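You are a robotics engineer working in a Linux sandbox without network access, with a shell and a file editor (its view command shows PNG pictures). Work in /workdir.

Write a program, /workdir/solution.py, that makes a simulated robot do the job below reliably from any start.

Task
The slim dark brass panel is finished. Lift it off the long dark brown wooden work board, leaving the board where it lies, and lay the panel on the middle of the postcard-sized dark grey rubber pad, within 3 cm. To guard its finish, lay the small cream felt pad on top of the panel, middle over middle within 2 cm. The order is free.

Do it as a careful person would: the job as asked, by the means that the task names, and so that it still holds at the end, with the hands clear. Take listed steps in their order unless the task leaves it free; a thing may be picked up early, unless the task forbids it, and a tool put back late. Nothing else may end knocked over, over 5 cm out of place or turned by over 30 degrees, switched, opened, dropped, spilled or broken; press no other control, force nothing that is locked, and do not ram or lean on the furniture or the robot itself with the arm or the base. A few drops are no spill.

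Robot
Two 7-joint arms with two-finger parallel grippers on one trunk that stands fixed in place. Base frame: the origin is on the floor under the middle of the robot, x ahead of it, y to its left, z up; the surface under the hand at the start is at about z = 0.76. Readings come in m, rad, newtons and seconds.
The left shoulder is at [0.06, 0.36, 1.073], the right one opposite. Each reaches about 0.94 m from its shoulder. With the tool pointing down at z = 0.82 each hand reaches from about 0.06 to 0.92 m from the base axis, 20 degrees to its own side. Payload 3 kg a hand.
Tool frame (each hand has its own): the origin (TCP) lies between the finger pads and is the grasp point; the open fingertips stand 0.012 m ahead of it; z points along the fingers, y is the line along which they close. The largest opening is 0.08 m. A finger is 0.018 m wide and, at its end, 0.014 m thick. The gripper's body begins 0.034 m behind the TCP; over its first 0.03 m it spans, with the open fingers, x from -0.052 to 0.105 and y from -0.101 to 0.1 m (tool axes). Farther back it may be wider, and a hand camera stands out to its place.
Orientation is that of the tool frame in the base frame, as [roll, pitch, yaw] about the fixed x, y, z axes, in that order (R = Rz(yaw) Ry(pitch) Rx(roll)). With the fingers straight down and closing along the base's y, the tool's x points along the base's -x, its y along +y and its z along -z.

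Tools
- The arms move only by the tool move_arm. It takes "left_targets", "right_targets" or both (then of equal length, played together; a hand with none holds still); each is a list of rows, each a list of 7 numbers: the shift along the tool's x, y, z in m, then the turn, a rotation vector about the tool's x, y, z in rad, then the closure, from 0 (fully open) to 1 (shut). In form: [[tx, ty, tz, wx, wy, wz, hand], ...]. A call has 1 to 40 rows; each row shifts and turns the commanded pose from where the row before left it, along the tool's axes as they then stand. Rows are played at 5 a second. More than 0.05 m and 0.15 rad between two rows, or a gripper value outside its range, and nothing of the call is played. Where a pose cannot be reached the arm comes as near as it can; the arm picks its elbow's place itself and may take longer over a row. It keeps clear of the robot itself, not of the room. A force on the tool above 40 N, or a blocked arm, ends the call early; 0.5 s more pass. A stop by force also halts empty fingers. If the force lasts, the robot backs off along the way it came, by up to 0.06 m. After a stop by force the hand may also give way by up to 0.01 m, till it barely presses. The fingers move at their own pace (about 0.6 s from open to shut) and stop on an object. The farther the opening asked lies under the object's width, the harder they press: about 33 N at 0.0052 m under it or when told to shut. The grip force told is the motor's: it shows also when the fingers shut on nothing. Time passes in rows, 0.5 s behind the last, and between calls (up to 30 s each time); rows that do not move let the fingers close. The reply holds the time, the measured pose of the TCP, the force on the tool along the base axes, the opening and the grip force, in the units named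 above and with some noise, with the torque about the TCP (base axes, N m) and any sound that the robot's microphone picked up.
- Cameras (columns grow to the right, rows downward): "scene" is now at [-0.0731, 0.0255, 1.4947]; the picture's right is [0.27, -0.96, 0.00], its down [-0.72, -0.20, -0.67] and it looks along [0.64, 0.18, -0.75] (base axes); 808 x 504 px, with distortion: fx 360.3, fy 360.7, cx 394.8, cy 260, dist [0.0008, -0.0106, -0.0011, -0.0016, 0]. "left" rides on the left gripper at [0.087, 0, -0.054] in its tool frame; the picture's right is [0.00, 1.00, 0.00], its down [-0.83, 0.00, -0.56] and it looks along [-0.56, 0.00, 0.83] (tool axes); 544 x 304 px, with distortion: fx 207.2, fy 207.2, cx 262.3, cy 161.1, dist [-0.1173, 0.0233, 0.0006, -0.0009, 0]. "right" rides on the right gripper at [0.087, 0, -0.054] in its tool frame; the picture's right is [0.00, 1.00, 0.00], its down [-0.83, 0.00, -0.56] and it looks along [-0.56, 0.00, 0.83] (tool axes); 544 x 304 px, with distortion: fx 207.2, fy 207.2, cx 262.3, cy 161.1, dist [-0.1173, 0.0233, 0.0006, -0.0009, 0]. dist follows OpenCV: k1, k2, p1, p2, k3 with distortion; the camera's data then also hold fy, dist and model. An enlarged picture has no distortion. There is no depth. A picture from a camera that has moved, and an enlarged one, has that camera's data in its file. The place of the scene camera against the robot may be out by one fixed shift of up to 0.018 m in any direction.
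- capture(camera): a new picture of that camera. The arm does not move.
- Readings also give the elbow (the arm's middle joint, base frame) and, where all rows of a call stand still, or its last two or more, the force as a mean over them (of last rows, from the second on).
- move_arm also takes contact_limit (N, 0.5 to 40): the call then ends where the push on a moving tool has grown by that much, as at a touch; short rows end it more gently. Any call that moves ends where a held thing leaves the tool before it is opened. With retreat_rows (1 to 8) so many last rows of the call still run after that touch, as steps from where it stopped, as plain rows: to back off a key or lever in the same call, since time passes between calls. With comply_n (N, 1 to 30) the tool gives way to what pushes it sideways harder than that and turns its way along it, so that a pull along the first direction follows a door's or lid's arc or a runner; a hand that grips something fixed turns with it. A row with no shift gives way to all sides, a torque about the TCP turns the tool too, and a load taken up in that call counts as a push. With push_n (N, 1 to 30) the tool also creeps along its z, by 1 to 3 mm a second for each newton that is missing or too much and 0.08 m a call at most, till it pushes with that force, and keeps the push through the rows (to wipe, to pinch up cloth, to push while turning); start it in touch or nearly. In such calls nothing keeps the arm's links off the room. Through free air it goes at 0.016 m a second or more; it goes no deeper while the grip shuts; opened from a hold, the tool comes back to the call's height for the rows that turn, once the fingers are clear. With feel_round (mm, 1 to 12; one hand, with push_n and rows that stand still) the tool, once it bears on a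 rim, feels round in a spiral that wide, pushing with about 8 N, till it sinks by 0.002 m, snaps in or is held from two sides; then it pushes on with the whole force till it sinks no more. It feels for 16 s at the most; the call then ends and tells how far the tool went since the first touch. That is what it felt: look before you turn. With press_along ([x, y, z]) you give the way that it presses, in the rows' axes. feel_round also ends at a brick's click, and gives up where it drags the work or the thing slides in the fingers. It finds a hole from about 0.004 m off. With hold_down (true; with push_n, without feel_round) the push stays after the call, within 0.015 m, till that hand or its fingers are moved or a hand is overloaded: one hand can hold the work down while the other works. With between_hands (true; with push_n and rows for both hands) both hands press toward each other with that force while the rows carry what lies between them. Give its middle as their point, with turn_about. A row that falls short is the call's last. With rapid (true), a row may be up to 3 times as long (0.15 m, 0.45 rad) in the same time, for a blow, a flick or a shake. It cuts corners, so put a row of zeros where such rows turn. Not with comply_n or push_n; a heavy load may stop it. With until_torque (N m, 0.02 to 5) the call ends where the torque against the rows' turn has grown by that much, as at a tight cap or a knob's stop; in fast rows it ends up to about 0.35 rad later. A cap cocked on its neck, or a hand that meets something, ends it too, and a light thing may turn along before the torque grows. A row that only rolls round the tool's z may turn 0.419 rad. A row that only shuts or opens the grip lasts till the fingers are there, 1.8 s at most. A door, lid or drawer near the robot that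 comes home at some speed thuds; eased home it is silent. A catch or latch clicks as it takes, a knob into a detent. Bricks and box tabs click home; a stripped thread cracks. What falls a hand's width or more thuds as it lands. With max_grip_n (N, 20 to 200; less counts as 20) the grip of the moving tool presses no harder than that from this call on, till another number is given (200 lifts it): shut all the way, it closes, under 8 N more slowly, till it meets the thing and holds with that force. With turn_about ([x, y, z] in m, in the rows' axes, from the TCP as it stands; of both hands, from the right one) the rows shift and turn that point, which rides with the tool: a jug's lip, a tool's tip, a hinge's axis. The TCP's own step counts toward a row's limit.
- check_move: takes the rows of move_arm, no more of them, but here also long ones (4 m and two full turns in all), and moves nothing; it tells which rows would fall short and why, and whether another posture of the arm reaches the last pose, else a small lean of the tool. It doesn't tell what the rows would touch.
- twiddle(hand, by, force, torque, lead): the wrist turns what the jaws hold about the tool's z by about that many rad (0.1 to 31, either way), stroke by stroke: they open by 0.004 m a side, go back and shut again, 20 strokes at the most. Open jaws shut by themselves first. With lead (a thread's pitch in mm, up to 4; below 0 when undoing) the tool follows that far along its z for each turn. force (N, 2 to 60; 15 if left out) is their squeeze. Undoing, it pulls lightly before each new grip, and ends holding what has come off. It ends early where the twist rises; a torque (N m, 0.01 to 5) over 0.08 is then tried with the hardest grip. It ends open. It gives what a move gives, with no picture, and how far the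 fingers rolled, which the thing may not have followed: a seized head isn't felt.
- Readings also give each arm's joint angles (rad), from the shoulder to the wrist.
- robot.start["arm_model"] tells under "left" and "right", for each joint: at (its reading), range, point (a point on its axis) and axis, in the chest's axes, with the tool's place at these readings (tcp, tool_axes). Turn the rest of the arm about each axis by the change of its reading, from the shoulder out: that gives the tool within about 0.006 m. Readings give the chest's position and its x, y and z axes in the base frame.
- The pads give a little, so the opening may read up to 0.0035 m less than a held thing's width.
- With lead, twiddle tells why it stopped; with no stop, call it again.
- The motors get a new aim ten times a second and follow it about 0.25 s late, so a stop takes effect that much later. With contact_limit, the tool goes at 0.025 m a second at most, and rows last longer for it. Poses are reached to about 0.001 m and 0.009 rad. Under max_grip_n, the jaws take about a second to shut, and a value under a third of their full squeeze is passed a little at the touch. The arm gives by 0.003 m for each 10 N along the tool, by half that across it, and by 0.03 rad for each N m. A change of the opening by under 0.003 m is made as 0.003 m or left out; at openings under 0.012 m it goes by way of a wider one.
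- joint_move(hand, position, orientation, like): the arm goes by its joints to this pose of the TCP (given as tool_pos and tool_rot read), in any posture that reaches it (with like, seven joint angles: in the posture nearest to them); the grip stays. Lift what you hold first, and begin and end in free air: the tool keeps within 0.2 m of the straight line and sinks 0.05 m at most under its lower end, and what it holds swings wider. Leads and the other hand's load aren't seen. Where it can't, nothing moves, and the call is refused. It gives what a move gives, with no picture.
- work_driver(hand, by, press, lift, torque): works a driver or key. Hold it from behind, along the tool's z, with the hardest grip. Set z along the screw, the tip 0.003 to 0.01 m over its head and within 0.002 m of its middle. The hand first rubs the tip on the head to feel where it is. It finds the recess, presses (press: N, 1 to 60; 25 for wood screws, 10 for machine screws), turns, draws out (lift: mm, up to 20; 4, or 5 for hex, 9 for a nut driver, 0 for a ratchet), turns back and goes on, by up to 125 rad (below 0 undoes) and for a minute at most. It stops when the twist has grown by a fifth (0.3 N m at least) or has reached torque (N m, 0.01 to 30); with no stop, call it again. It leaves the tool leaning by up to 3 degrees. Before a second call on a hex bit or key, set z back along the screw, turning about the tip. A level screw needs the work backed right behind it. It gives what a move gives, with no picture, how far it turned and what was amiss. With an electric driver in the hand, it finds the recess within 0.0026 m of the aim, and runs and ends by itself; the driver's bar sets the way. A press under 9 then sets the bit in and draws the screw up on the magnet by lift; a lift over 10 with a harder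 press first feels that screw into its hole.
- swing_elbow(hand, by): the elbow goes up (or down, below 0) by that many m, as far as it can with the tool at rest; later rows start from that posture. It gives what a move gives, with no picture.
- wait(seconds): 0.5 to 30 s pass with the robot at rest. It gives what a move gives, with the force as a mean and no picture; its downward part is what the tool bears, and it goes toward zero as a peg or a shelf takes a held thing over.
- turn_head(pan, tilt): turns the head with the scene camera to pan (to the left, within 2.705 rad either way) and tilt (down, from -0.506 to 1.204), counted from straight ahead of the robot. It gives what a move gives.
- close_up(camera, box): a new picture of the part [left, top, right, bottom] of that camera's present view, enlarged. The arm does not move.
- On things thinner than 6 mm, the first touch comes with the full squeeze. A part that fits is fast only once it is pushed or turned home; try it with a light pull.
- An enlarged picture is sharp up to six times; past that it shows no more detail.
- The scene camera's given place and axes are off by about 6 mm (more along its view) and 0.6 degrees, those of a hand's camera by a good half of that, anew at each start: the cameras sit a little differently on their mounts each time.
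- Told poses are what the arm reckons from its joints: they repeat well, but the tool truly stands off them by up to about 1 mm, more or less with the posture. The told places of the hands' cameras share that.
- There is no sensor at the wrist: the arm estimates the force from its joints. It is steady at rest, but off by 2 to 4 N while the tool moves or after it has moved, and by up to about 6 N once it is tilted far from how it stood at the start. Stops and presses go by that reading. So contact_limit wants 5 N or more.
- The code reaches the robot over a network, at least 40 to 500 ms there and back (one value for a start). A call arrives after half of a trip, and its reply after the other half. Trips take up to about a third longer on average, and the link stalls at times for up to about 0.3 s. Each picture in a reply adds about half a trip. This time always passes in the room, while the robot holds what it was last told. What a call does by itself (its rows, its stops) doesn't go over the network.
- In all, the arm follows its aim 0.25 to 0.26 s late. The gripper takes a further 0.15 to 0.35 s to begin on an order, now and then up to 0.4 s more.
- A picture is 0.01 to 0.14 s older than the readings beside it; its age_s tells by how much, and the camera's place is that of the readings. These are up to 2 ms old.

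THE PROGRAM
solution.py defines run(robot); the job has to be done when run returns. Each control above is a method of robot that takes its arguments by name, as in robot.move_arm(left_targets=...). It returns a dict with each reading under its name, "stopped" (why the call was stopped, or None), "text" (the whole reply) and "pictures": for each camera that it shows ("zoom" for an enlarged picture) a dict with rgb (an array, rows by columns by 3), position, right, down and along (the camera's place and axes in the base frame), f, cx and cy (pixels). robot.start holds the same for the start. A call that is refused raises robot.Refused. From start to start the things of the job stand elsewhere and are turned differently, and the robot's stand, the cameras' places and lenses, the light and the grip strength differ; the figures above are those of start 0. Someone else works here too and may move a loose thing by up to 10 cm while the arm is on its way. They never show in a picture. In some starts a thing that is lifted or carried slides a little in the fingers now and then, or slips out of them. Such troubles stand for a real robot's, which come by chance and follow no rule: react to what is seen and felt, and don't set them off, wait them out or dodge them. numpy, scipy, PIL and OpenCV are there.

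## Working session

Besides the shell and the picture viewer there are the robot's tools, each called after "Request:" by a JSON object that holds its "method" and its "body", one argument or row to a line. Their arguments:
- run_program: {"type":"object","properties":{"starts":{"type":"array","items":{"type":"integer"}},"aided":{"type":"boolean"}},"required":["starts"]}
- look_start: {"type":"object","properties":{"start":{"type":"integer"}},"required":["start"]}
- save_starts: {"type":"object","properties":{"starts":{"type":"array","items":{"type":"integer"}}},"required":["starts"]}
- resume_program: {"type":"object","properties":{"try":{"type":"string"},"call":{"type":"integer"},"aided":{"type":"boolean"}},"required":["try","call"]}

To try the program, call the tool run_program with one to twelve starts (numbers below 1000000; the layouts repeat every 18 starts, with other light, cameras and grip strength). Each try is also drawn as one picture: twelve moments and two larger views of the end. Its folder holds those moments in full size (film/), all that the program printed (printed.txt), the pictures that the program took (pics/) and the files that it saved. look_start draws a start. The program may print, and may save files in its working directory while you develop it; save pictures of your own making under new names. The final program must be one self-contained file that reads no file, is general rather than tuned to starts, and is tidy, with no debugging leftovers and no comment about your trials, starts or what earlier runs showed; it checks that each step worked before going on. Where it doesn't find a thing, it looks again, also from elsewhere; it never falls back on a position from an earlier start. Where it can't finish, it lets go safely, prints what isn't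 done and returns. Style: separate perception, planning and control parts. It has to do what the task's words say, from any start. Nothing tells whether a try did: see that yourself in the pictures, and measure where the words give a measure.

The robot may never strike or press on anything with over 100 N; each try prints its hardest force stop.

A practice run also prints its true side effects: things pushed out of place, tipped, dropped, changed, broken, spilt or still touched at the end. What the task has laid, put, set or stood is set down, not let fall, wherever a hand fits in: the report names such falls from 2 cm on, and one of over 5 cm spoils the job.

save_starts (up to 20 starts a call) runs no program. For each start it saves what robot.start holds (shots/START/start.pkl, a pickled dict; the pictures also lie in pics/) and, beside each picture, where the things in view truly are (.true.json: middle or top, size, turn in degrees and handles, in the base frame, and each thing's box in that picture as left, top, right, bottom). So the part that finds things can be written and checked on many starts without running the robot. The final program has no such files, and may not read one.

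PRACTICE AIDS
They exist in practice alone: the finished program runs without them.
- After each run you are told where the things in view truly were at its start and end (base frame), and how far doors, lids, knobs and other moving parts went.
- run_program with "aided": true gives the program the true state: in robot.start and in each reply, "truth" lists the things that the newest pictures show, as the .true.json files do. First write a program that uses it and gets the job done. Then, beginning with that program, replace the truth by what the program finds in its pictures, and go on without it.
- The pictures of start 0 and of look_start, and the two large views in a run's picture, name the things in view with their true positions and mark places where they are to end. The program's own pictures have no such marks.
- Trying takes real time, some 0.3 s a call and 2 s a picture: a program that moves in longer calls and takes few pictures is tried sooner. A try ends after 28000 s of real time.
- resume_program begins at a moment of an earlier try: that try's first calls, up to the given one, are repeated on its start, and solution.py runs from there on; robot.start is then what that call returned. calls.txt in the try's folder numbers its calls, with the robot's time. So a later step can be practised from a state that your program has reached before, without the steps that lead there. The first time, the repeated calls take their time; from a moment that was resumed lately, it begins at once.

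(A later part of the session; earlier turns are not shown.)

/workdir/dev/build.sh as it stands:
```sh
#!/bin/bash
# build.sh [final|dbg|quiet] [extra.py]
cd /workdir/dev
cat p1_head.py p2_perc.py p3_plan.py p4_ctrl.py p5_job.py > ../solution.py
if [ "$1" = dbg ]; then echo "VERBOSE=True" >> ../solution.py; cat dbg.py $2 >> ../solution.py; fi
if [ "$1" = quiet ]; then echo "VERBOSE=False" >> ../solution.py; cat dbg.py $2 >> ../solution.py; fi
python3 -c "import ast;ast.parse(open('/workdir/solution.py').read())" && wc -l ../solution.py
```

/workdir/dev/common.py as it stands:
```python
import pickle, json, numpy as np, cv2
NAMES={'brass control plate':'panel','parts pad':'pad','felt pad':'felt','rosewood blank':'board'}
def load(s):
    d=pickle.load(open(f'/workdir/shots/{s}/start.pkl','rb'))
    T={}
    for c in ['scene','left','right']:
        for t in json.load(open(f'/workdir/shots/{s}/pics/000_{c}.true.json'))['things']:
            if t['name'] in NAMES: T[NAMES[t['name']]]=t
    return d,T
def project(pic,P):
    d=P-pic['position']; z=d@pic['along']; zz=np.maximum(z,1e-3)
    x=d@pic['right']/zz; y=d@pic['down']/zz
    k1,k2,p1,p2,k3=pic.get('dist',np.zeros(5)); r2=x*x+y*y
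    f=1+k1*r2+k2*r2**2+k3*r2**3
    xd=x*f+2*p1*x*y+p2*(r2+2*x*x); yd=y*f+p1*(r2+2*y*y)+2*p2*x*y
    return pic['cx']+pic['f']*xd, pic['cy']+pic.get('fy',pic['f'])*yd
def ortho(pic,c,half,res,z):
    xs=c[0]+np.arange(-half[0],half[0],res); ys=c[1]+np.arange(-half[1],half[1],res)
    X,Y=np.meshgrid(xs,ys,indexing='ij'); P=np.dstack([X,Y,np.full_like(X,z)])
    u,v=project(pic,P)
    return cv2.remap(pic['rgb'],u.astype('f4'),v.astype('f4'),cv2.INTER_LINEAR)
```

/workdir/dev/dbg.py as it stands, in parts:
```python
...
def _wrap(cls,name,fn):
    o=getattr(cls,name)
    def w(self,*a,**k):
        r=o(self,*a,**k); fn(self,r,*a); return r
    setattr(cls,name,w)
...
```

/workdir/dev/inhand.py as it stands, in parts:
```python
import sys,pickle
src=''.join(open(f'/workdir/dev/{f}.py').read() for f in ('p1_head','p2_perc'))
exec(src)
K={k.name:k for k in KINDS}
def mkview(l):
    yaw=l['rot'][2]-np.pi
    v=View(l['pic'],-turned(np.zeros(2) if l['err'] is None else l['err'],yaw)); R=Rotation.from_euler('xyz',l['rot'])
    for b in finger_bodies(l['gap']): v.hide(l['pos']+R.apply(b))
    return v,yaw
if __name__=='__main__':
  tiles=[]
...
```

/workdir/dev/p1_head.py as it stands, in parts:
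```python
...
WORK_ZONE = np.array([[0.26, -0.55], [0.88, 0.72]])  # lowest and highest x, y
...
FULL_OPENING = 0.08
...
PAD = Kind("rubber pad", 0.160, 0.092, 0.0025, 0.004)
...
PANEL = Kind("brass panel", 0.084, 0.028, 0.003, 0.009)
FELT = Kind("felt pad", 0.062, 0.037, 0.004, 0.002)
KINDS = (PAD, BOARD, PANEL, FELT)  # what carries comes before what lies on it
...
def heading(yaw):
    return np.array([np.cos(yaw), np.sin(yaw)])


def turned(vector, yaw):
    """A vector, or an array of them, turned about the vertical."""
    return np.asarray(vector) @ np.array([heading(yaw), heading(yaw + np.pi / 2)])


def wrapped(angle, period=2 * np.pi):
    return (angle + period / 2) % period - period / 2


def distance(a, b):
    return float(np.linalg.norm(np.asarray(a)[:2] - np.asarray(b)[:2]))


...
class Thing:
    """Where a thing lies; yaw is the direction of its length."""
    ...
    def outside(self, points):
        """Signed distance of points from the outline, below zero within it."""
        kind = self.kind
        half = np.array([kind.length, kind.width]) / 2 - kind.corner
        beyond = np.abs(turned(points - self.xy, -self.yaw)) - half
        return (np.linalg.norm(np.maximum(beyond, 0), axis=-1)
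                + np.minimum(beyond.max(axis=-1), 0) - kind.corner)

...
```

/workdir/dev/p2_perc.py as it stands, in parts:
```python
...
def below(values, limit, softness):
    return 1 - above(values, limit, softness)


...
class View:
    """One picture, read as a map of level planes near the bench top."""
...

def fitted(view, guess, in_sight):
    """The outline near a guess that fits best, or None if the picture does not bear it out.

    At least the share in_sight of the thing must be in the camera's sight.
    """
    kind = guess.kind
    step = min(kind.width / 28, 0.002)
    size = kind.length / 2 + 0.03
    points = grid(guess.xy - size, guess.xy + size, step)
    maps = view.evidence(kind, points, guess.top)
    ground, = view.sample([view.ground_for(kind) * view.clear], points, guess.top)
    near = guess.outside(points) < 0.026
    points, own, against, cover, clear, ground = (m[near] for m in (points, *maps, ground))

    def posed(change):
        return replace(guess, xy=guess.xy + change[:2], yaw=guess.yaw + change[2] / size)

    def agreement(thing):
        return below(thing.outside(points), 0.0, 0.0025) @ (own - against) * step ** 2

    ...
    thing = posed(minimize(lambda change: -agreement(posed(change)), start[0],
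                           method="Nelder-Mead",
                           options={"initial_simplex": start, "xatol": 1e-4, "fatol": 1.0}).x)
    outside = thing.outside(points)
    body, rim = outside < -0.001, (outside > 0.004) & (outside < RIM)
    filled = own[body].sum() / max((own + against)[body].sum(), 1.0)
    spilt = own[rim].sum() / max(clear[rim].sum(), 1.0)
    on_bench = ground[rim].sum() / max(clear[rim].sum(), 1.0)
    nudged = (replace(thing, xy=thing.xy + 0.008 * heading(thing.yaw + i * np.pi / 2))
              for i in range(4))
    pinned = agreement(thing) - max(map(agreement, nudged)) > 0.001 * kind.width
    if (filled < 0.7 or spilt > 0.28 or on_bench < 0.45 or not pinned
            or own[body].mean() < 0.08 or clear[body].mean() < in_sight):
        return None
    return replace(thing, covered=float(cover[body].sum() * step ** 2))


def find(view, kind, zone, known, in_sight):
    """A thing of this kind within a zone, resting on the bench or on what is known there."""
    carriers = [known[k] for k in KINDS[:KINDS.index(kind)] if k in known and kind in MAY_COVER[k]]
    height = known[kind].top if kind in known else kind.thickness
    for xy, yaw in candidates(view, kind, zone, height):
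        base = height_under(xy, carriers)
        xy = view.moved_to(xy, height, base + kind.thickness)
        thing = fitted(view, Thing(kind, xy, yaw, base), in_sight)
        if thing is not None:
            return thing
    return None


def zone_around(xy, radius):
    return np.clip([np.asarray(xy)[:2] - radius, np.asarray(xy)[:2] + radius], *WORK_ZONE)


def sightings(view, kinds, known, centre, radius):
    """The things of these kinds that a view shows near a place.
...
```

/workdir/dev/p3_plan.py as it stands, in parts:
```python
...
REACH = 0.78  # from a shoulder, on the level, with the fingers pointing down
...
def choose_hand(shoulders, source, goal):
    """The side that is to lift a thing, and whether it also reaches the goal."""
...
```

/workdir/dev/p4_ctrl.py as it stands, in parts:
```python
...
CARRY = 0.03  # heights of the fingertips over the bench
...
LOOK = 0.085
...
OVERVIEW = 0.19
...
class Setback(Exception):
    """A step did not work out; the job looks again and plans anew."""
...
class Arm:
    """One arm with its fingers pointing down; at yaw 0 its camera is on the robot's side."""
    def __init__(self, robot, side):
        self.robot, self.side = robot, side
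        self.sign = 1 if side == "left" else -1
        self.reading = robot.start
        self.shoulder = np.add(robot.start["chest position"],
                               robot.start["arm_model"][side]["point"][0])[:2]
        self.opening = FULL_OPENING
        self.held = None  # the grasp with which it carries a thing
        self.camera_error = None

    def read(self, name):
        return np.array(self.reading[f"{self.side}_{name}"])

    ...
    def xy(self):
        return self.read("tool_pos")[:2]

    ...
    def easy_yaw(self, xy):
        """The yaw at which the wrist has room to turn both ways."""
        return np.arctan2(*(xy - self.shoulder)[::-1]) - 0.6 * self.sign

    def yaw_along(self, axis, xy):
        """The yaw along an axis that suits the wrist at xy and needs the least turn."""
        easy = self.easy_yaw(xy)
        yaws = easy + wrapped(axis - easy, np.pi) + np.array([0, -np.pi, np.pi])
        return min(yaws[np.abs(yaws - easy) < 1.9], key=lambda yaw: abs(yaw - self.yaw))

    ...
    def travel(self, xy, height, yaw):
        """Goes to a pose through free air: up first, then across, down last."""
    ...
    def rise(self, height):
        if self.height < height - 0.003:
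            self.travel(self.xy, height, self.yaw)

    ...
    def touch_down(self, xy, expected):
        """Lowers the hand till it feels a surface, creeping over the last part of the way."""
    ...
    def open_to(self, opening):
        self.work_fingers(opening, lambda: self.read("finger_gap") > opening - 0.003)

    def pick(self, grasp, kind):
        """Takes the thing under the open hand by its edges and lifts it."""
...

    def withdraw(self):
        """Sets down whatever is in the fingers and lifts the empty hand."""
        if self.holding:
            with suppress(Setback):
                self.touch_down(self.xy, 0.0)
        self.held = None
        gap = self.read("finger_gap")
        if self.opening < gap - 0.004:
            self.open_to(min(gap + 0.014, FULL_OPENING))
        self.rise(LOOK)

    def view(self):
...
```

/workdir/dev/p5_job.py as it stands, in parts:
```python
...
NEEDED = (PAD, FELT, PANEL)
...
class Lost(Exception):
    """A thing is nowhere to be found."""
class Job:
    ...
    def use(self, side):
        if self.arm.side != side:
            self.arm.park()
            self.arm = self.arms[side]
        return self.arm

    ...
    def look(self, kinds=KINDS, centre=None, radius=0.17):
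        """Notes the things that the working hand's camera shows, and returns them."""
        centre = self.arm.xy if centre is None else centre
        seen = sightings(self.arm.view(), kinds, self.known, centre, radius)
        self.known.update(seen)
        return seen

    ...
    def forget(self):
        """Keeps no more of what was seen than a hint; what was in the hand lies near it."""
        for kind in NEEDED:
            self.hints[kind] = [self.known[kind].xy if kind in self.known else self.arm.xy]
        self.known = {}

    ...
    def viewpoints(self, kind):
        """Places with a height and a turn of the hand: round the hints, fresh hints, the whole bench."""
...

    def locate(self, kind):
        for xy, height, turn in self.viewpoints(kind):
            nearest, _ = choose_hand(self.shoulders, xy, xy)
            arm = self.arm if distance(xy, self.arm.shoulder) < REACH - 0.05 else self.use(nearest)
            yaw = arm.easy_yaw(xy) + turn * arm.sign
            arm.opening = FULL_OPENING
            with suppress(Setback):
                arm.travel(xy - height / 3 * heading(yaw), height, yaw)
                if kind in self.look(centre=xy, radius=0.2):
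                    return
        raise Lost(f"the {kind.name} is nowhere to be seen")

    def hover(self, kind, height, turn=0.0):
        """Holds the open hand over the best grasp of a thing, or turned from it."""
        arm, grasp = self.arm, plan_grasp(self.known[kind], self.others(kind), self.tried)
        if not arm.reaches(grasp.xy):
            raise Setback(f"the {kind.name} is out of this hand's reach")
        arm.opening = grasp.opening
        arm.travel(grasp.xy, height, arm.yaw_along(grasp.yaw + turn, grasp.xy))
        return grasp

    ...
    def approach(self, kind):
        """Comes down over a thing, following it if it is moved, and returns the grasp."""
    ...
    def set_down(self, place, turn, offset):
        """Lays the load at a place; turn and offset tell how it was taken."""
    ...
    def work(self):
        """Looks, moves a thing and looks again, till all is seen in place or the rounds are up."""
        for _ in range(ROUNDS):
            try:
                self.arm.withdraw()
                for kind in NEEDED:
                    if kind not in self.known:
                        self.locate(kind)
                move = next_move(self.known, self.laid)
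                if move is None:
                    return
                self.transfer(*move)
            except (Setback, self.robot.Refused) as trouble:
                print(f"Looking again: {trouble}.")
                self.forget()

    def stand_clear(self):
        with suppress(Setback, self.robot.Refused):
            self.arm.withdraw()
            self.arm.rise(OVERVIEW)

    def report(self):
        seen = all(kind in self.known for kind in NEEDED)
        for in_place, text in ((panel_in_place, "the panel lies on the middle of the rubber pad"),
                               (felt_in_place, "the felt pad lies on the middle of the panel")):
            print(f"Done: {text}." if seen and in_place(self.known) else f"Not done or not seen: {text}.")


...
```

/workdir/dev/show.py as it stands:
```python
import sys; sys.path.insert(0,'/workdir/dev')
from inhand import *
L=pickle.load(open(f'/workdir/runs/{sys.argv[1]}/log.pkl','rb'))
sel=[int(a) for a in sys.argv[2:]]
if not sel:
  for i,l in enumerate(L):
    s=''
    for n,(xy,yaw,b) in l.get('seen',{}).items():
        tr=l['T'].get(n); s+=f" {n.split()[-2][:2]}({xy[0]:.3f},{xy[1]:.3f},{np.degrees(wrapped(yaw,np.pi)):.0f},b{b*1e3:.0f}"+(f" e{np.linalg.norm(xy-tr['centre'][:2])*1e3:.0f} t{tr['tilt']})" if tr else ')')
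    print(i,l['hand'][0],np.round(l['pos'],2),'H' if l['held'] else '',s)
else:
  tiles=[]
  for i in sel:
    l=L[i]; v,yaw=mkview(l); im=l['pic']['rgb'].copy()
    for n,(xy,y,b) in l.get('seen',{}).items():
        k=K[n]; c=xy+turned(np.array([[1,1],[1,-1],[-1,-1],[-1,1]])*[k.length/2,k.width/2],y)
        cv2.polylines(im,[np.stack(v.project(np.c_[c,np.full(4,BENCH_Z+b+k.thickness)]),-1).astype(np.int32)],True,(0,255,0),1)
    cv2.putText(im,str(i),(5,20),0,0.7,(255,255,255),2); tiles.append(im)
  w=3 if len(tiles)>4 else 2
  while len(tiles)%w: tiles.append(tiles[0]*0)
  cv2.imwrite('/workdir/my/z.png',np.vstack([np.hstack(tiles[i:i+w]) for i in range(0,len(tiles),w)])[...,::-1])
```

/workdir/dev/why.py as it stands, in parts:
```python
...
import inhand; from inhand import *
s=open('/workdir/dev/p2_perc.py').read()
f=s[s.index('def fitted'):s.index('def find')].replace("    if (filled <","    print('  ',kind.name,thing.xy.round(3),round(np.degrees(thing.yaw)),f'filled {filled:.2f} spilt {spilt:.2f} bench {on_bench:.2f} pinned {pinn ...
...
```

View /workdir/my/z.png

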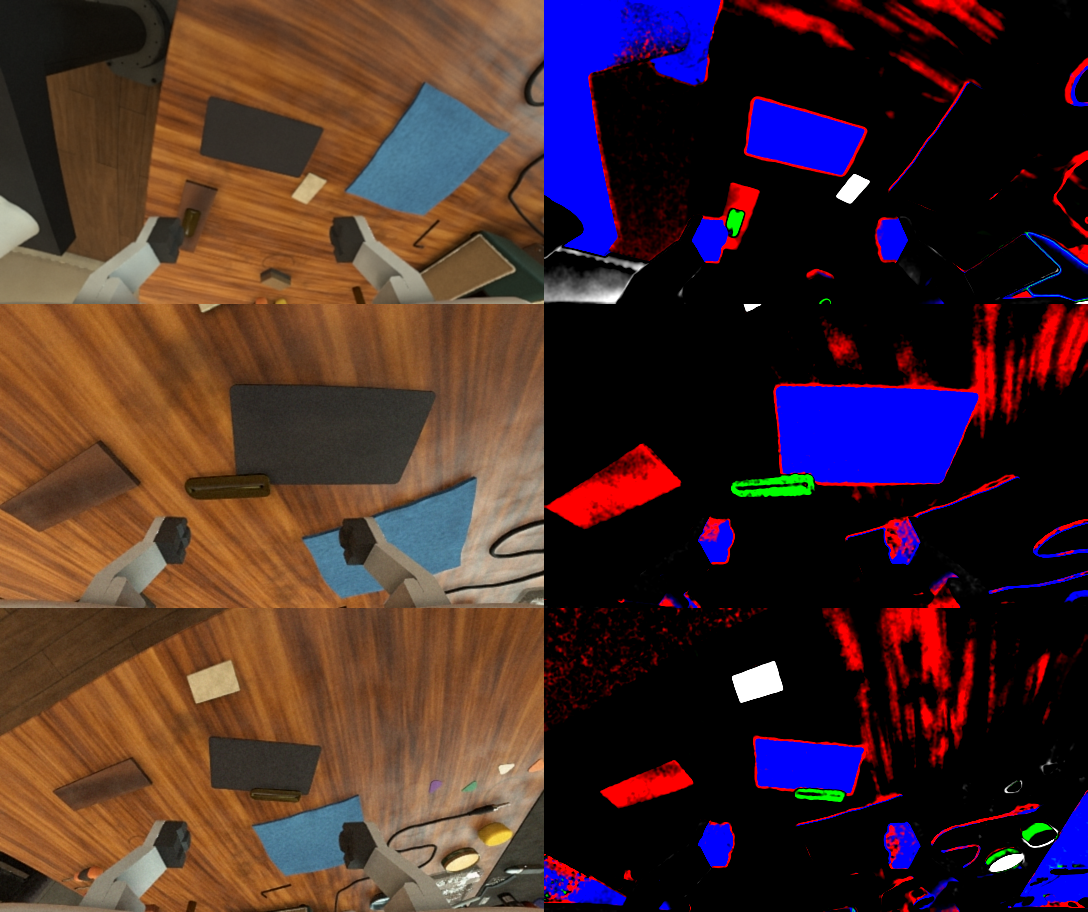

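```bash
cd /workdir; python3 - <<'E'
p=open('dev/p2_perc.py').read()
p=p.replace("    size = kind.length / 2 + 0.03\n","    size = kind.length / 2 + 0.035\n    blur = max(kind.width / 18, 0.0025)  # of the outline\n")
p=p.replace("near = guess.outside(points) < 0.026","near = guess.outside(points) < 0.03")
p=p.replace("below(thing.outside(points), 0.0, 0.0025)","below(thing.outside(points), 0.0, blur)")
p=p.replace("thing.xy + 0.008 * heading","thing.xy + 3.3 * blur * heading")
p=p.replace("filled < 0.7 or","filled < 0.6 or")
open('dev/p2_perc.py','w').write(p)
E
cat > dev/margins.py <<'E'
import sys,glob; sys.path.insert(0,'/workdir/dev')
import inhand; from inhand import *
from multiprocessing import Pool
s=open('/workdir/dev/p2_perc.py').read()
inhand.REC=[]
f=s[s.index('def fitted'):s.index('def find')].replace("    if (filled <","    REC.append((kind.name,thing.xy,filled,spilt,on_bench,pinned,own[body].mean(),clear[body].mean()))\n    if (filled <")
exec(f,inhand.__dict__)
def one(fn):
    out=[]
    for i,l in enumerate(pickle.load(open(fn,'rb'))):
        if 'kinds' not in l or not l['T']: continue
        v,yaw=mkview(l); inhand.REC.clear()
        known={K[n]:Thing(K[n],*t) for n,t in l['known'].items()}
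        sightings(v,[K[n] for n in l['kinds']],known,l['centre'],l['radius'])
        if not l['held']: sightings(v,KINDS,{},l['centre'],0.3)
        for r in inhand.REC:
            tr=l['T'].get(r[0]); d=distance(r[1],tr['centre']) if tr else 1
            out.append((fn.split('/')[-2],i,r[0],d,*r[2:]))
    return out
if __name__=='__main__':
    with Pool(2) as p: R=sum(p.map(one,sys.argv[1:]),[])
    for k in (PAD,PANEL,FELT):
        T=np.array([r[3:] for r in R if r[2]==k.name and r[3]<0.015 and r[-1]>0.85],float)
        print(k.name,len(T),'err95 %.4f'%np.percentile(T[:,0],95),'filled',np.percentile(T[:,1],[0,1,5]).round(2),'spilt',np.percentile(T[:,2],[99,100]).round(2),'bench',np.percentile(T[:,3],[0,1]).round(2),'pinned',T[:,4].mean().round(3),'own',np.percentile(T[:,5],[0,1,5]).round(2))
        for r in R:
            if r[2]==k.name and r[3]>0.02 and r[4]>0.5 and r[5]<0.36 and r[6]>0.35 and r[7] and r[8]>0.06 and r[9]>0.45: print('   near-false',r[0],r[1],np.round(np.array(r[3:],float),2))
E
OMP_NUM_THREADS=1 python3 dev/margins.py runs/00[89]*/log.pkl runs/011*/log.pkl
```

```text
rubber pad 245 err95 0.0079 filled [0.85 0.85 0.88] spilt [0.13 0.15] bench [0.49 0.64] pinned 1.0 own [0.61 0.62 0.68]
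   near-false 008_start0 4 [0.68 1.   0.32 0.37 1.   0.74 0.74]
   near-false 008_start8 10 [0.39 0.99 0.11 0.35 1.   0.67 0.69]
   near-false 009_start1 8 [0.38 0.98 0.26 0.61 1.   0.67 0.85]
   near-false 009_start1 12 [0.39 0.99 0.27 0.62 1.   0.66 0.85]
   near-false 009_start2 50 [0.44 0.91 0.24 0.56 1.   0.46 0.5 ]
   near-false 009_start4 9 [0.47 1.   0.31 0.39 1.   0.76 0.76]
   near-false 009_start5 4 [0.52 0.97 0.08 0.37 1.   0.59 0.62]
   near-false 009_start7 5 [0.55 1.   0.35 0.36 1.   0.83 0.83]
   near-false 009_start7 10 [0.28 0.94 0.35 0.46 1.   0.54 0.57]
   near-false 011_start12 1 [0.44 0.79 0.21 0.41 1.   0.48 0.6 ]
   near-false 011_start16 4 [0.41 1.   0.35 0.38 1.   0.78 0.79]
   near-false 011_start16 19 [0.15 0.99 0.14 0.36 1.   0.66 0.67]
brass panel 453 err95 0.0065 filled [0.56 0.65 0.8 ] spilt [0.01 0.02] bench [0.6  0.67] pinned 1.0 own [0.19 0.21 0.23]
felt pad 368 err95 0.0100 filled [0.72 0.8  0.84] spilt [0.   0.01] bench [0.62 0.66] pinned 1.0 own [0.62 0.72 0.78]
   near-false 009_start1 8 [0.32 0.97 0.32 0.4  1.   0.92 0.96]
   near-false 009_start1 12 [0.32 0.95 0.31 0.41 1.   0.94 0.98]
```

```bash
cd /workdir; cat > /tmp/m.py <<'E'
import sys; sys.path.insert(0,'/workdir/dev')
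from margins import *
from common import load
import inhand
for s in range(78):
    d,T=load(s); inhand.REC.clear(); v=View(d['pictures']['scene']); o=''
    for k,n in ((PAD,'pad'),(PANEL,'panel'),(FELT,'felt')):
        inhand.REC.clear(); t=find(v,k,WORK_ZONE,{},0.85)
        if t is None: o+=f' {n} MISS'
        elif distance(t.xy,T[n]['centre'])>0.04: o+=f' {n} FALSE {np.round(inhand.REC[-1][2:],2)}'
        elif inhand.REC[-1][3]>0.12: o+=f' {n} spilt {inhand.REC[-1][3]:.2f}'
    if o: print(s,s%18,o)
for s in (13,):
  for i,l in enumerate(pickle.load(open(f'/workdir/runs/007_start{s}/log.pkl','rb'))):
    if l['hand']:
        l['err']=None; v,_=mkview(l); inhand.REC.clear(); find(v,PAD,zone_around(l['T']['pad']['centre'],0.03),{},0.5)
        if inhand.REC and distance(l['pos'],l['T']['pad']['centre'])<0.15: print(i,l['tag'],np.round(np.array(inhand.REC[0][2:],float),2))
E
python3 /tmp/m.py; python3 dev/show.py 009_start1 8 12 7 9
```

```text
36 0  pad FALSE [0.73 0.18 0.52 1.   0.73 1.  ]
41 5  panel MISS
72 0  pad FALSE [0.62 0.1  0.61 1.   0.62 1.  ]
74 2  pad MISS
7 carry panel [0.99 0.13 0.71 1.   0.47 0.72]
8 after panel [1.   0.15 0.71 1.   0.81 1.  ]
9 around panel [0.99 0.17 0.69 1.   0.81 1.  ]
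10 around panel [1.   0.14 0.73 1.   0.78 0.97]
16 carry felt [0.95 0.01 0.94 1.   0.5  0.65]
17 after felt [0.93 0.01 0.85 1.   0.76 1.  ]
23 carry felt [0.8  0.02 0.93 1.   0.43 0.79]
24 after felt [0.92 0.02 0.84 1.   0.73 1.  ]
25 around felt [0.92 0.05 0.7  1.   0.73 1.  ]
26 around felt [0.94 0.   0.88 1.   0.75 1.  ]
```

View /workdir/my/z.png

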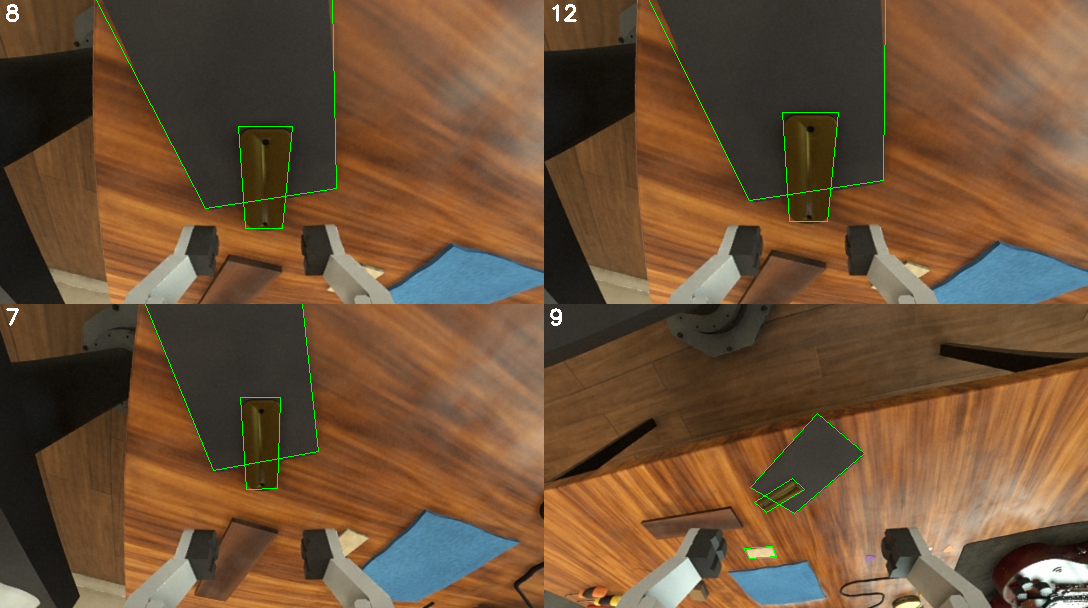

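```bash
cd /workdir; python3 - <<'E'
p=open('dev/p2_perc.py').read()
p=p.replace("spilt > 0.28","spilt > 0.24")
open('dev/p2_perc.py','w').write(p)

p=open('dev/p4_ctrl.py').read()
old=p[p.index("    def withdraw"):p.index("        self.held = None\n        gap")]
p=p.replace(old,'''    def withdraw(self):
        """Puts back whatever is in the fingers and lifts the empty hand."""
        grasp = self.held
        with suppress(Setback):
            if self.holding:
                self.travel(grasp.xy, CARRY, self.yaw_along(grasp.yaw, grasp.xy))
        with suppress(Setback):
            if self.holding:
                self.touch_down(self.xy, grasp.landing)
''')
open('dev/p4_ctrl.py','w').write(p)

p=open('dev/p5_job.py').read()
old=p[p.index("    def locate"):p.index("    def hover")]
p=p.replace(old,'''    def inspect(self, kind, xy, height, turn):
        """Whether a hand's camera, brought over a place, shows the thing near it."""
        nearest, _ = choose_hand(self.shoulders, xy, xy)
        arm = self.arm if distance(xy, self.arm.shoulder) < REACH - 0.05 else self.use(nearest)
        yaw = arm.easy_yaw(xy) + turn * arm.sign
        arm.opening = FULL_OPENING
        with suppress(Setback):
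            arm.travel(xy - height / 3 * heading(yaw), height, yaw)
        return kind in self.look(centre=xy, radius=0.2)

    def locate(self, kind):
        """Searches till a thing is seen, and seen again from closer by."""
        for viewpoint in self.viewpoints(kind):
            if self.inspect(kind, *viewpoint) and self.inspect(kind, self.known[kind].xy, LOOK, 0.0):
                return
            self.known.pop(kind, None)
        raise Lost(f"the {kind.name} is nowhere to be seen")

''')
p=p.replace('''                self.arm.withdraw()
                for kind in NEEDED:''','''                for kind in NEEDED:''')
p=p.replace('''                print(f"Looking again: {trouble}.")
                self.forget()

    def stand_clear(self):
        with suppress(Setback, self.robot.Refused):
            self.arm.withdraw()
            self.arm.rise(OVERVIEW)
''','''                print(f"Looking again: {trouble}.")
                self.stand_clear()
                self.forget()

    def stand_clear(self):
        with suppress(Setback, self.robot.Refused):
            self.arm.withdraw()
''')
open('dev/p5_job.py','w').write(p)
p=open('dev/p4_ctrl.py').read()
p=p.replace('''            self.open_to(min(gap + 0.014, FULL_OPENING))
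        self.rise(LOOK)
''','''            self.open_to(min(gap + 0.014, FULL_OPENING))
        self.rise(OVERVIEW)
''')
open('dev/p4_ctrl.py','w').write(p)

import pickle,sys
S={22:'moved',23:'moved',24:'felt_on_pad',25:'felt_on_panel',26:'panel_on_felt',27:'felt_beside',28:'felt_half',29:'off_centre',30:'refind',31:'lost',32:'moved',33:'no_surface',34:'moved'}
M={tuple(pickle.load(open(f'shots/{s}/start.pkl','rb'))['left_tool_pos'][:2]):n for s,n in S.items()}
open('dev/x_stage.py','w').write("\n_M="+repr({(round(float(a),3),round(float(b),3)):n for (a,b),n in M.items()})+'''
def _put(job,kind,fn):
    for _ in range(8):
        try:
            for k in NEEDED:
                if k not in job.known: job.locate(k)
            place=fn(job.known)
            arm=job.use(choose_hand(job.shoulders,job.known[kind].xy,place.xy)[0]); g=job.approach(kind)
            t=job.known.pop(kind); turn,off=wrapped(t.yaw-arm.yaw,np.pi),turned(t.xy-arm.xy,-arm.yaw)
            arm.pick(g,kind); job.set_down(place,turn,off); return
        except Setback as e: job.stand_clear(); job.forget()
def _on(kind,other,shift=(0,0),turn=0.0,base=None):
    return lambda K:Thing(kind,K[other].xy+turned(shift,K[other].yaw),K[other].yaw+turn,K[other].top if base is None else base)
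def _run(robot):
    global find
    p=robot.start['left_tool_pos']; sc=min(_M.items(),key=lambda m:distance(m[0],p))[1]; print('SCENARIO',sc)
    job=Job(robot); rng=np.random.default_rng(int(p[0]*1e4))
    if sc=='moved':
        done=set()
        def shove(k,tag):
            if (k,tag) not in done:
                done.add((k,tag)); d=0.095*heading(rng.uniform(0,6.28)); t=job.known[k]
                if t.xy[0]+d[0]<0.4: d[0]=-d[0]
                job.known[k]=replace(t,xy=t.xy+d,yaw=t.yaw+rng.uniform(-.5,.5)); print('shove',k.name,tag,d.round(2))
        a,s=job.approach,job.sight
        job.approach=lambda k:(shove(k,'pick'),a(k))[1]
        job.sight=lambda g,t:(shove(g,'goal'),s(g,t))[1]
    if sc=='felt_on_pad': _put(job,FELT,_on(FELT,PAD,(0.01,0.01),0.4))
    if sc=='felt_on_panel': _put(job,FELT,_on(FELT,PANEL,(0.01,0.003)))
    if sc=='panel_on_felt': _put(job,PANEL,_on(PANEL,FELT,(0.005,0.002),0.1))
    if sc in('felt_beside','felt_half','refind'):
        _put(job,PANEL,_on(PANEL,PAD)); job.laid.add(PANEL)
    if sc=='felt_beside': _put(job,FELT,_on(FELT,PANEL,(0.0,0.036),0.0,0.0025))
    if sc=='felt_half': _put(job,FELT,_on(FELT,PANEL,(0.004,0.019),0.15))
    if sc=='refind': _put(job,FELT,_on(FELT,PANEL)); job.laid.add(FELT)
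    if sc=='off_centre':
        _put(job,PANEL,_on(PANEL,PAD,(0.035,0.01))); _put(job,FELT,_on(FELT,PANEL)); job.laid|={PANEL,FELT}
    if sc=='lost':
        f=find; find=lambda v,k,*a:None if k==FELT else f(v,k,*a)
    if sc=='no_surface':
        lay=Arm.lay; n=[0]
        def l2(s,*a):
            n[0]+=1
            if n[0] in(1,3): raise Setback('staged failure')
            return lay(s,*a)
        Arm.lay=l2
    if job.known: job.stand_clear(); job.forget()
    print('staged at',robot.t)
    try: job.work()
    except Lost as e: print(e)
    job.stand_clear(); job.report()
_nm2=next_move
def next_move(k,l):
    m=_nm2(k,l); print('MOVE',m and [x and x.name for x in m]); return m
_wrap(Arm,'drag',lambda s,r,t,sh:print('DRAG',t.kind.name,sh.round(3)))
''')
E
dev/build.sh quiet x_stage.py
```

```text
1032 ../solution.py
```

Request:
{"method": "run_program", "body": {
  "starts": [22,23,24,25,27,28],
  "aided": true
}}

```text
start 22: the program ran to its end; ended at 97 s after 57 calls; force stops 0; side effects: none; picture: runs/012_start22/film.png
truly, at the start (base frame, m): brass control plate middle [0.626, -0.1, 0.768], turned -90.0 degrees; parts pad middle [0.643, 0.22, 0.761], turned 148.0 degrees; felt pad middle [0.513, 0.005, 0.762], turned -90.0 degrees; rosewood blank middle [0.626, -0.1, 0.763], turned -90.0 degrees; guitar pick middle [0.781, 0.408, 0.761], turned 60.0 degrees; sanding block middle [0.866, -0.23, 0.773], turned -20.0 degrees; cross screwdriver middle [0.8, -0.46, 0.775], turned -82.0 degrees; buffing cloth middle [0.853, 0.178, 0.763], its own corners [[0.746, 0.274, 0.763], [0.754, 0.077, 0.763], [0.953, 0.085, 0.763], [0.945, 0.282, 0.763]], 100% lying open; flat screwdriver middle [0.855, -0.46, 0.775], turned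 -86.0 degrees; guitar pick middle [0.783, 0.534, 0.761], turned -40.0 degrees
truly, at the end (base frame, m): brass control plate middle [0.643, 0.221, 0.764], turned -32.0 degrees; parts pad middle [0.643, 0.221, 0.761], turned 148.0 degrees; felt pad middle [0.642, 0.224, 0.767], turned -26.0 degrees; buffing cloth middle [0.853, 0.178, 0.763], its own corners [[0.746, 0.274, 0.763], [0.754, 0.077, 0.763], [0.953, 0.085, 0.763], [0.945, 0.282, 0.763]], 100% lying open; guitar pick middle [0.781, 0.408, 0.761], turned 60.0 degrees; guitar pick middle [0.81, 0.478, 0.761], turned 10.0 degrees; rosewood blank middle [0.626, -0.1, 0.763], turned -90.0 degrees; guitar pick middle [0.783, 0.534, 0.761], turned -40.0 degrees; guitar jack plug middle [0.88, 0.528, 0.767], turned 177.0 degrees; guitar lead middle [1.046, 0.286, 0.812]; guitar pick middle [0.798, 0.591, 0.761], turned -90.0 degrees
SCENARIO moved
staged at 0
MOVE ['brass panel', 'rubber pad']
shove brass panel pick [-0.   -0.09]
shove rubber pad goal [-0.01  0.09]
MOVE ['felt pad', 'brass panel']
shove felt pad pick [-0.09 -0.03]
shove brass panel goal [ 0.07 -0.07]
MOVE None
Done: the panel lies on the middle of the rubber pad.
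Done: the felt pad lies on the middle of the panel.
RESULT panel-pad [0. 0. 3.] felt-panel [-1.  3.  3.]
t 96.6 looks 17 rises [0.0, 0.0]

start 23: the program ran to its end; ended at 117 s after 68 calls; force stops 0; side effects: none; picture: runs/012_start23/film.png
truly, at the start (base frame, m): brass control plate middle [0.58, -0.139, 0.768], turned -90.0 degrees; parts pad middle [0.642, 0.141, 0.761], turned 64.0 degrees; felt pad middle [0.505, 0.128, 0.762], turned -90.0 degrees; rosewood blank middle [0.58, -0.139, 0.763], turned -90.0 degrees; guitar pick middle [0.781, 0.408, 0.761], turned 60.0 degrees; guitar pick middle [0.809, 0.478, 0.761], turned 10.0 degrees; buffing cloth middle [0.853, 0.178, 0.763], its own corners [[0.746, 0.275, 0.763], [0.754, 0.078, 0.763], [0.953, 0.085, 0.763], [0.945, 0.282, 0.763]], 100% lying open; guitar pick middle [0.783, 0.534, 0.761], turned -40.0 degrees; sanding block middle [0.82, -0.269, 0.773], turned -20.0 degrees; guitar jack plug middle [0.88, 0.528, 0.767], turned 177.0 degrees; guitar pick middle [0.798, 0.591, 0.761], turned -90.0 degrees; cross screwdriver middle [0.8, -0.46, 0.775], turned -82.0 degrees
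truly, at the end (base frame, m): brass control plate middle [0.637, 0.139, 0.764], turned -118.0 degrees; parts pad middle [0.641, 0.142, 0.761], turned 64.0 degrees; felt pad middle [0.636, 0.138, 0.767], turned -116.0 degrees; buffing cloth middle [0.853, 0.178, 0.763], its own corners [[0.746, 0.275, 0.763], [0.754, 0.078, 0.763], [0.953, 0.085, 0.763], [0.945, 0.282, 0.763]], 100% lying open; rosewood blank middle [0.579, -0.139, 0.763], turned -90.0 degrees; guitar pick middle [0.781, 0.408, 0.761], turned 60.0 degrees; guitar pick middle [0.809, 0.478, 0.761], turned 10.0 degrees; hex key middle [1.03, 0.04, 0.762], turned -80.0 degrees
SCENARIO moved
staged at 0
MOVE ['brass panel', 'rubber pad']
shove brass panel pick [ 0.06 -0.08]
Looking again: the brass panel is out of this hand's reach.
MOVE ['brass panel', 'rubber pad']
shove rubber pad goal [-0.04  0.08]
MOVE ['felt pad', 'brass panel']
shove felt pad pick [-0.08 -0.06]
shove brass panel goal [-0.04  0.08]
MOVE None
Done: the panel lies on the middle of the rubber pad.
Done: the felt pad lies on the middle of the panel.
RESULT panel-pad [-4. -3.  3.] felt-panel [-1. -1.  3.]
t 116.6 looks 21 rises [0.1, 0.0]

start 24: the program ran to its end; ended at 169 s after 91 calls; force stops 0; side effects: none; picture: runs/012_start24/film.png
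truly, at the start (base frame, m): brass control plate middle [0.468, -0.1, 0.768], turned -90.0 degrees; parts pad middle [0.587, 0.124, 0.761], turned -81.0 degrees; felt pad middle [0.627, -0.056, 0.762], turned -90.0 degrees; rosewood blank middle [0.468, -0.1, 0.763], turned -90.0 degrees; sanding block middle [0.708, -0.23, 0.773], turned -20.0 degrees; guitar pick middle [0.731, 0.408, 0.761], turned 60.0 degrees; buffing cloth middle [0.803, 0.178, 0.763], its own corners [[0.696, 0.274, 0.763], [0.704, 0.077, 0.763], [0.903, 0.085, 0.763], [0.895, 0.282, 0.763]], 100% lying open; cross screwdriver middle [0.75, -0.46, 0.775], turned -82.0 degrees; guitar pick middle [0.76, 0.478, 0.761], turned 10.0 degrees; flat screwdriver middle [0.805, -0.46, 0.775], turned -86.0 degrees; guitar pick middle [0.733, 0.534, 0.761], turned -40.0 degrees
truly, at the end (base frame, m): brass control plate middle [0.587, 0.121, 0.764], turned -82.0 degrees; parts pad middle [0.587, 0.124, 0.761], turned -81.0 degrees; felt pad middle [0.588, 0.122, 0.767], turned -77.0 degrees; buffing cloth middle [0.803, 0.178, 0.763], its own corners [[0.696, 0.274, 0.763], [0.704, 0.077, 0.763], [0.903, 0.085, 0.763], [0.895, 0.282, 0.763]], 100% lying open; rosewood blank middle [0.468, -0.1, 0.763], turned -90.0 degrees; guitar pick middle [0.731, 0.408, 0.761], turned 60.0 degrees; sanding block middle [0.708, -0.23, 0.773], turned -20.0 degrees; hex key middle [0.98, 0.04, 0.762], turned -80.0 degrees; guitar pick middle [0.76, 0.478, 0.761], turned 10.0 degrees
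SCENARIO felt_on_pad
staged at 58.2
MOVE ['felt pad', None]
MOVE ['brass panel', 'rubber pad']
MOVE ['felt pad', 'brass panel']
MOVE None
Done: the panel lies on the middle of the rubber pad.
Done: the felt pad lies on the middle of the panel.
RESULT panel-pad [ 0. -3.  3.] felt-panel [1. 1. 3.]
t 169.3 looks 25 rises [0.0, 0.1, 0.7, 0.1]

start 25: the program ran to its end; ended at 178 s after 96 calls; force stops 0; side effects: none; picture: runs/012_start25/film.png
truly, at the start (base frame, m): brass control plate middle [0.48, -0.118, 0.768], turned -90.0 degrees; parts pad middle [0.387, 0.327, 0.761], turned -80.0 degrees; felt pad middle [0.366, -0.061, 0.762], turned -90.0 degrees; sanding block middle [0.72, -0.248, 0.773], turned -20.0 degrees; rosewood blank middle [0.48, -0.118, 0.763], turned -90.0 degrees; guitar pick middle [0.681, 0.358, 0.761], turned 60.0 degrees; cross screwdriver middle [0.7, -0.51, 0.775], turned -82.0 degrees; buffing cloth middle [0.753, 0.128, 0.763], its own corners [[0.646, 0.224, 0.763], [0.654, 0.028, 0.763], [0.853, 0.035, 0.763], [0.845, 0.232, 0.763]], 100% lying open; guitar pick middle [0.709, 0.428, 0.761], turned 10.0 degrees; flat screwdriver middle [0.755, -0.51, 0.775], turned -86.0 degrees; guitar pick middle [0.683, 0.484, 0.761], turned -40.0 degrees; brass slide middle [0.93, -0.28, 0.79], turned -90.0 degrees; guitar jack plug middle [0.78, 0.478, 0.767], turned 177.0 degrees; guitar pick middle [0.698, 0.541, 0.761], turned -90.0 degrees; pliers middle [0.838, -0.53, 0.768], turned 85.0 degrees
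truly, at the end (base frame, m): brass control plate middle [0.385, 0.327, 0.764], turned -78.0 degrees; parts pad middle [0.387, 0.327, 0.761], turned -80.0 degrees; felt pad middle [0.386, 0.327, 0.767], turned -75.0 degrees; guitar pick middle [0.681, 0.358, 0.761], turned 60.0 degrees; guitar pick middle [0.683, 0.484, 0.761], turned -40.0 degrees; guitar pick middle [0.709, 0.428, 0.761], turned 10.0 degrees; guitar pick middle [0.698, 0.541, 0.761], turned -90.0 degrees
SCENARIO felt_on_panel
staged at 56.3
MOVE ['felt pad', None]
MOVE ['brass panel', 'rubber pad']
MOVE ['felt pad', 'brass panel']
MOVE None
Done: the panel lies on the middle of the rubber pad.
Done: the felt pad lies on the middle of the panel.
RESULT panel-pad [-2.  0.  3.] felt-panel [1. 0. 3.]
t 178.3 looks 25 rises [0.0, 0.1, 0.5, 0.1]

start 27: the program ran to its end; ended at 134 s after 71 calls; force stops 0; side effects: none; picture: runs/012_start27/film.png
truly, at the start (base frame, m): brass control plate middle [0.536, -0.2, 0.768], turned -90.0 degrees; parts pad middle [0.553, 0.125, 0.761], turned 73.0 degrees; felt pad middle [0.462, -0.251, 0.762], turned -90.0 degrees; rosewood blank middle [0.536, -0.2, 0.763], turned -90.0 degrees
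truly, at the end (base frame, m): brass control plate middle [0.555, 0.121, 0.764], turned -107.0 degrees; parts pad middle [0.553, 0.125, 0.761], turned 73.0 degrees; felt pad middle [0.557, 0.122, 0.767], turned -103.0 degrees; guitar pick middle [0.781, 0.308, 0.761], turned 60.0 degrees; buffing cloth middle [0.853, 0.078, 0.763], its own corners [[0.746, 0.174, 0.763], [0.754, -0.023, 0.763], [0.953, -0.015, 0.763], [0.945, 0.182, 0.763]], 100% lying open; rosewood blank middle [0.537, -0.2, 0.763], turned -90.0 degrees; guitar pick middle [0.809, 0.378, 0.761], turned 10.0 degrees; guitar pick middle [0.783, 0.434, 0.761], turned -40.0 degrees
SCENARIO felt_beside
staged at 89.4
MOVE ['felt pad', 'brass panel']
MOVE None
Done: the panel lies on the middle of the rubber pad.
Done: the felt pad lies on the middle of the panel.
RESULT panel-pad [ 2. -4.  3.] felt-panel [2. 1. 3.]
t 133.8 looks 17 rises [0.2, 0.0, 0.2]

start 28: the program ran to its end; ended at 149 s after 89 calls; force stops 0; side effects: none; picture: runs/012_start28/film.png
truly, at the start (base frame, m): brass control plate middle [0.58, -0.1, 0.768], turned -90.0 degrees; parts pad middle [0.608, 0.151, 0.761], turned 72.0 degrees; felt pad middle [0.52, 0.114, 0.762], turned -90.0 degrees; cross screwdriver middle [0.75, -0.46, 0.775], turned -82.0 degrees; rosewood blank middle [0.58, -0.1, 0.763], turned -90.0 degrees; sanding block middle [0.82, -0.23, 0.773], turned -20.0 degrees; flat screwdriver middle [0.805, -0.46, 0.775], turned -86.0 degrees; pliers middle [0.888, -0.48, 0.768], turned 85.0 degrees; guitar pick middle [0.731, 0.408, 0.761], turned 60.0 degrees; buffing cloth middle [0.803, 0.178, 0.763], its own corners [[0.696, 0.274, 0.763], [0.704, 0.077, 0.763], [0.903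, 0.085, 0.763], [0.895, 0.282, 0.763]], 100% lying open; brass slide middle [0.98, -0.23, 0.79], turned -90.0 degrees; buffing compound bar middle [0.975, -0.41, 0.771], turned -96.0 degrees; guitar pick middle [0.76, 0.478, 0.761], turned 10.0 degrees
truly, at the end (base frame, m): brass control plate middle [0.608, 0.148, 0.764], turned -108.0 degrees; parts pad middle [0.609, 0.151, 0.761], turned 72.0 degrees; felt pad middle [0.609, 0.15, 0.767], turned -104.0 degrees; buffing cloth middle [0.803, 0.178, 0.763], its own corners [[0.696, 0.274, 0.763], [0.704, 0.077, 0.763], [0.903, 0.085, 0.763], [0.895, 0.282, 0.763]], 100% lying open; rosewood blank middle [0.58, -0.1, 0.763], turned -90.0 degrees; guitar pick middle [0.731, 0.408, 0.761], turned 60.0 degrees; guitar pick middle [0.76, 0.478, 0.761], turned 10.0 degrees; hex key middle [0.98, 0.04, 0.762], turned -80.0 degrees; guitar lead middle [0.996, 0.286, 0.812]
SCENARIO felt_half
   STOP 40.5 stopped in row 2 (left hand): the held thing left the tool; the commanded pose is now the measured one
staged at 111.6
MOVE ['felt pad', 'brass panel']
MOVE None
Done: the panel lies on the middle of the rubber pad.
Done: the felt pad lies on the middle of the panel.
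RESULT panel-pad [-1. -3.  3.] felt-panel [1. 2. 3.]
t 148.8 looks 24 rises [0.2, 0.2, 0.1, 0.5]
```

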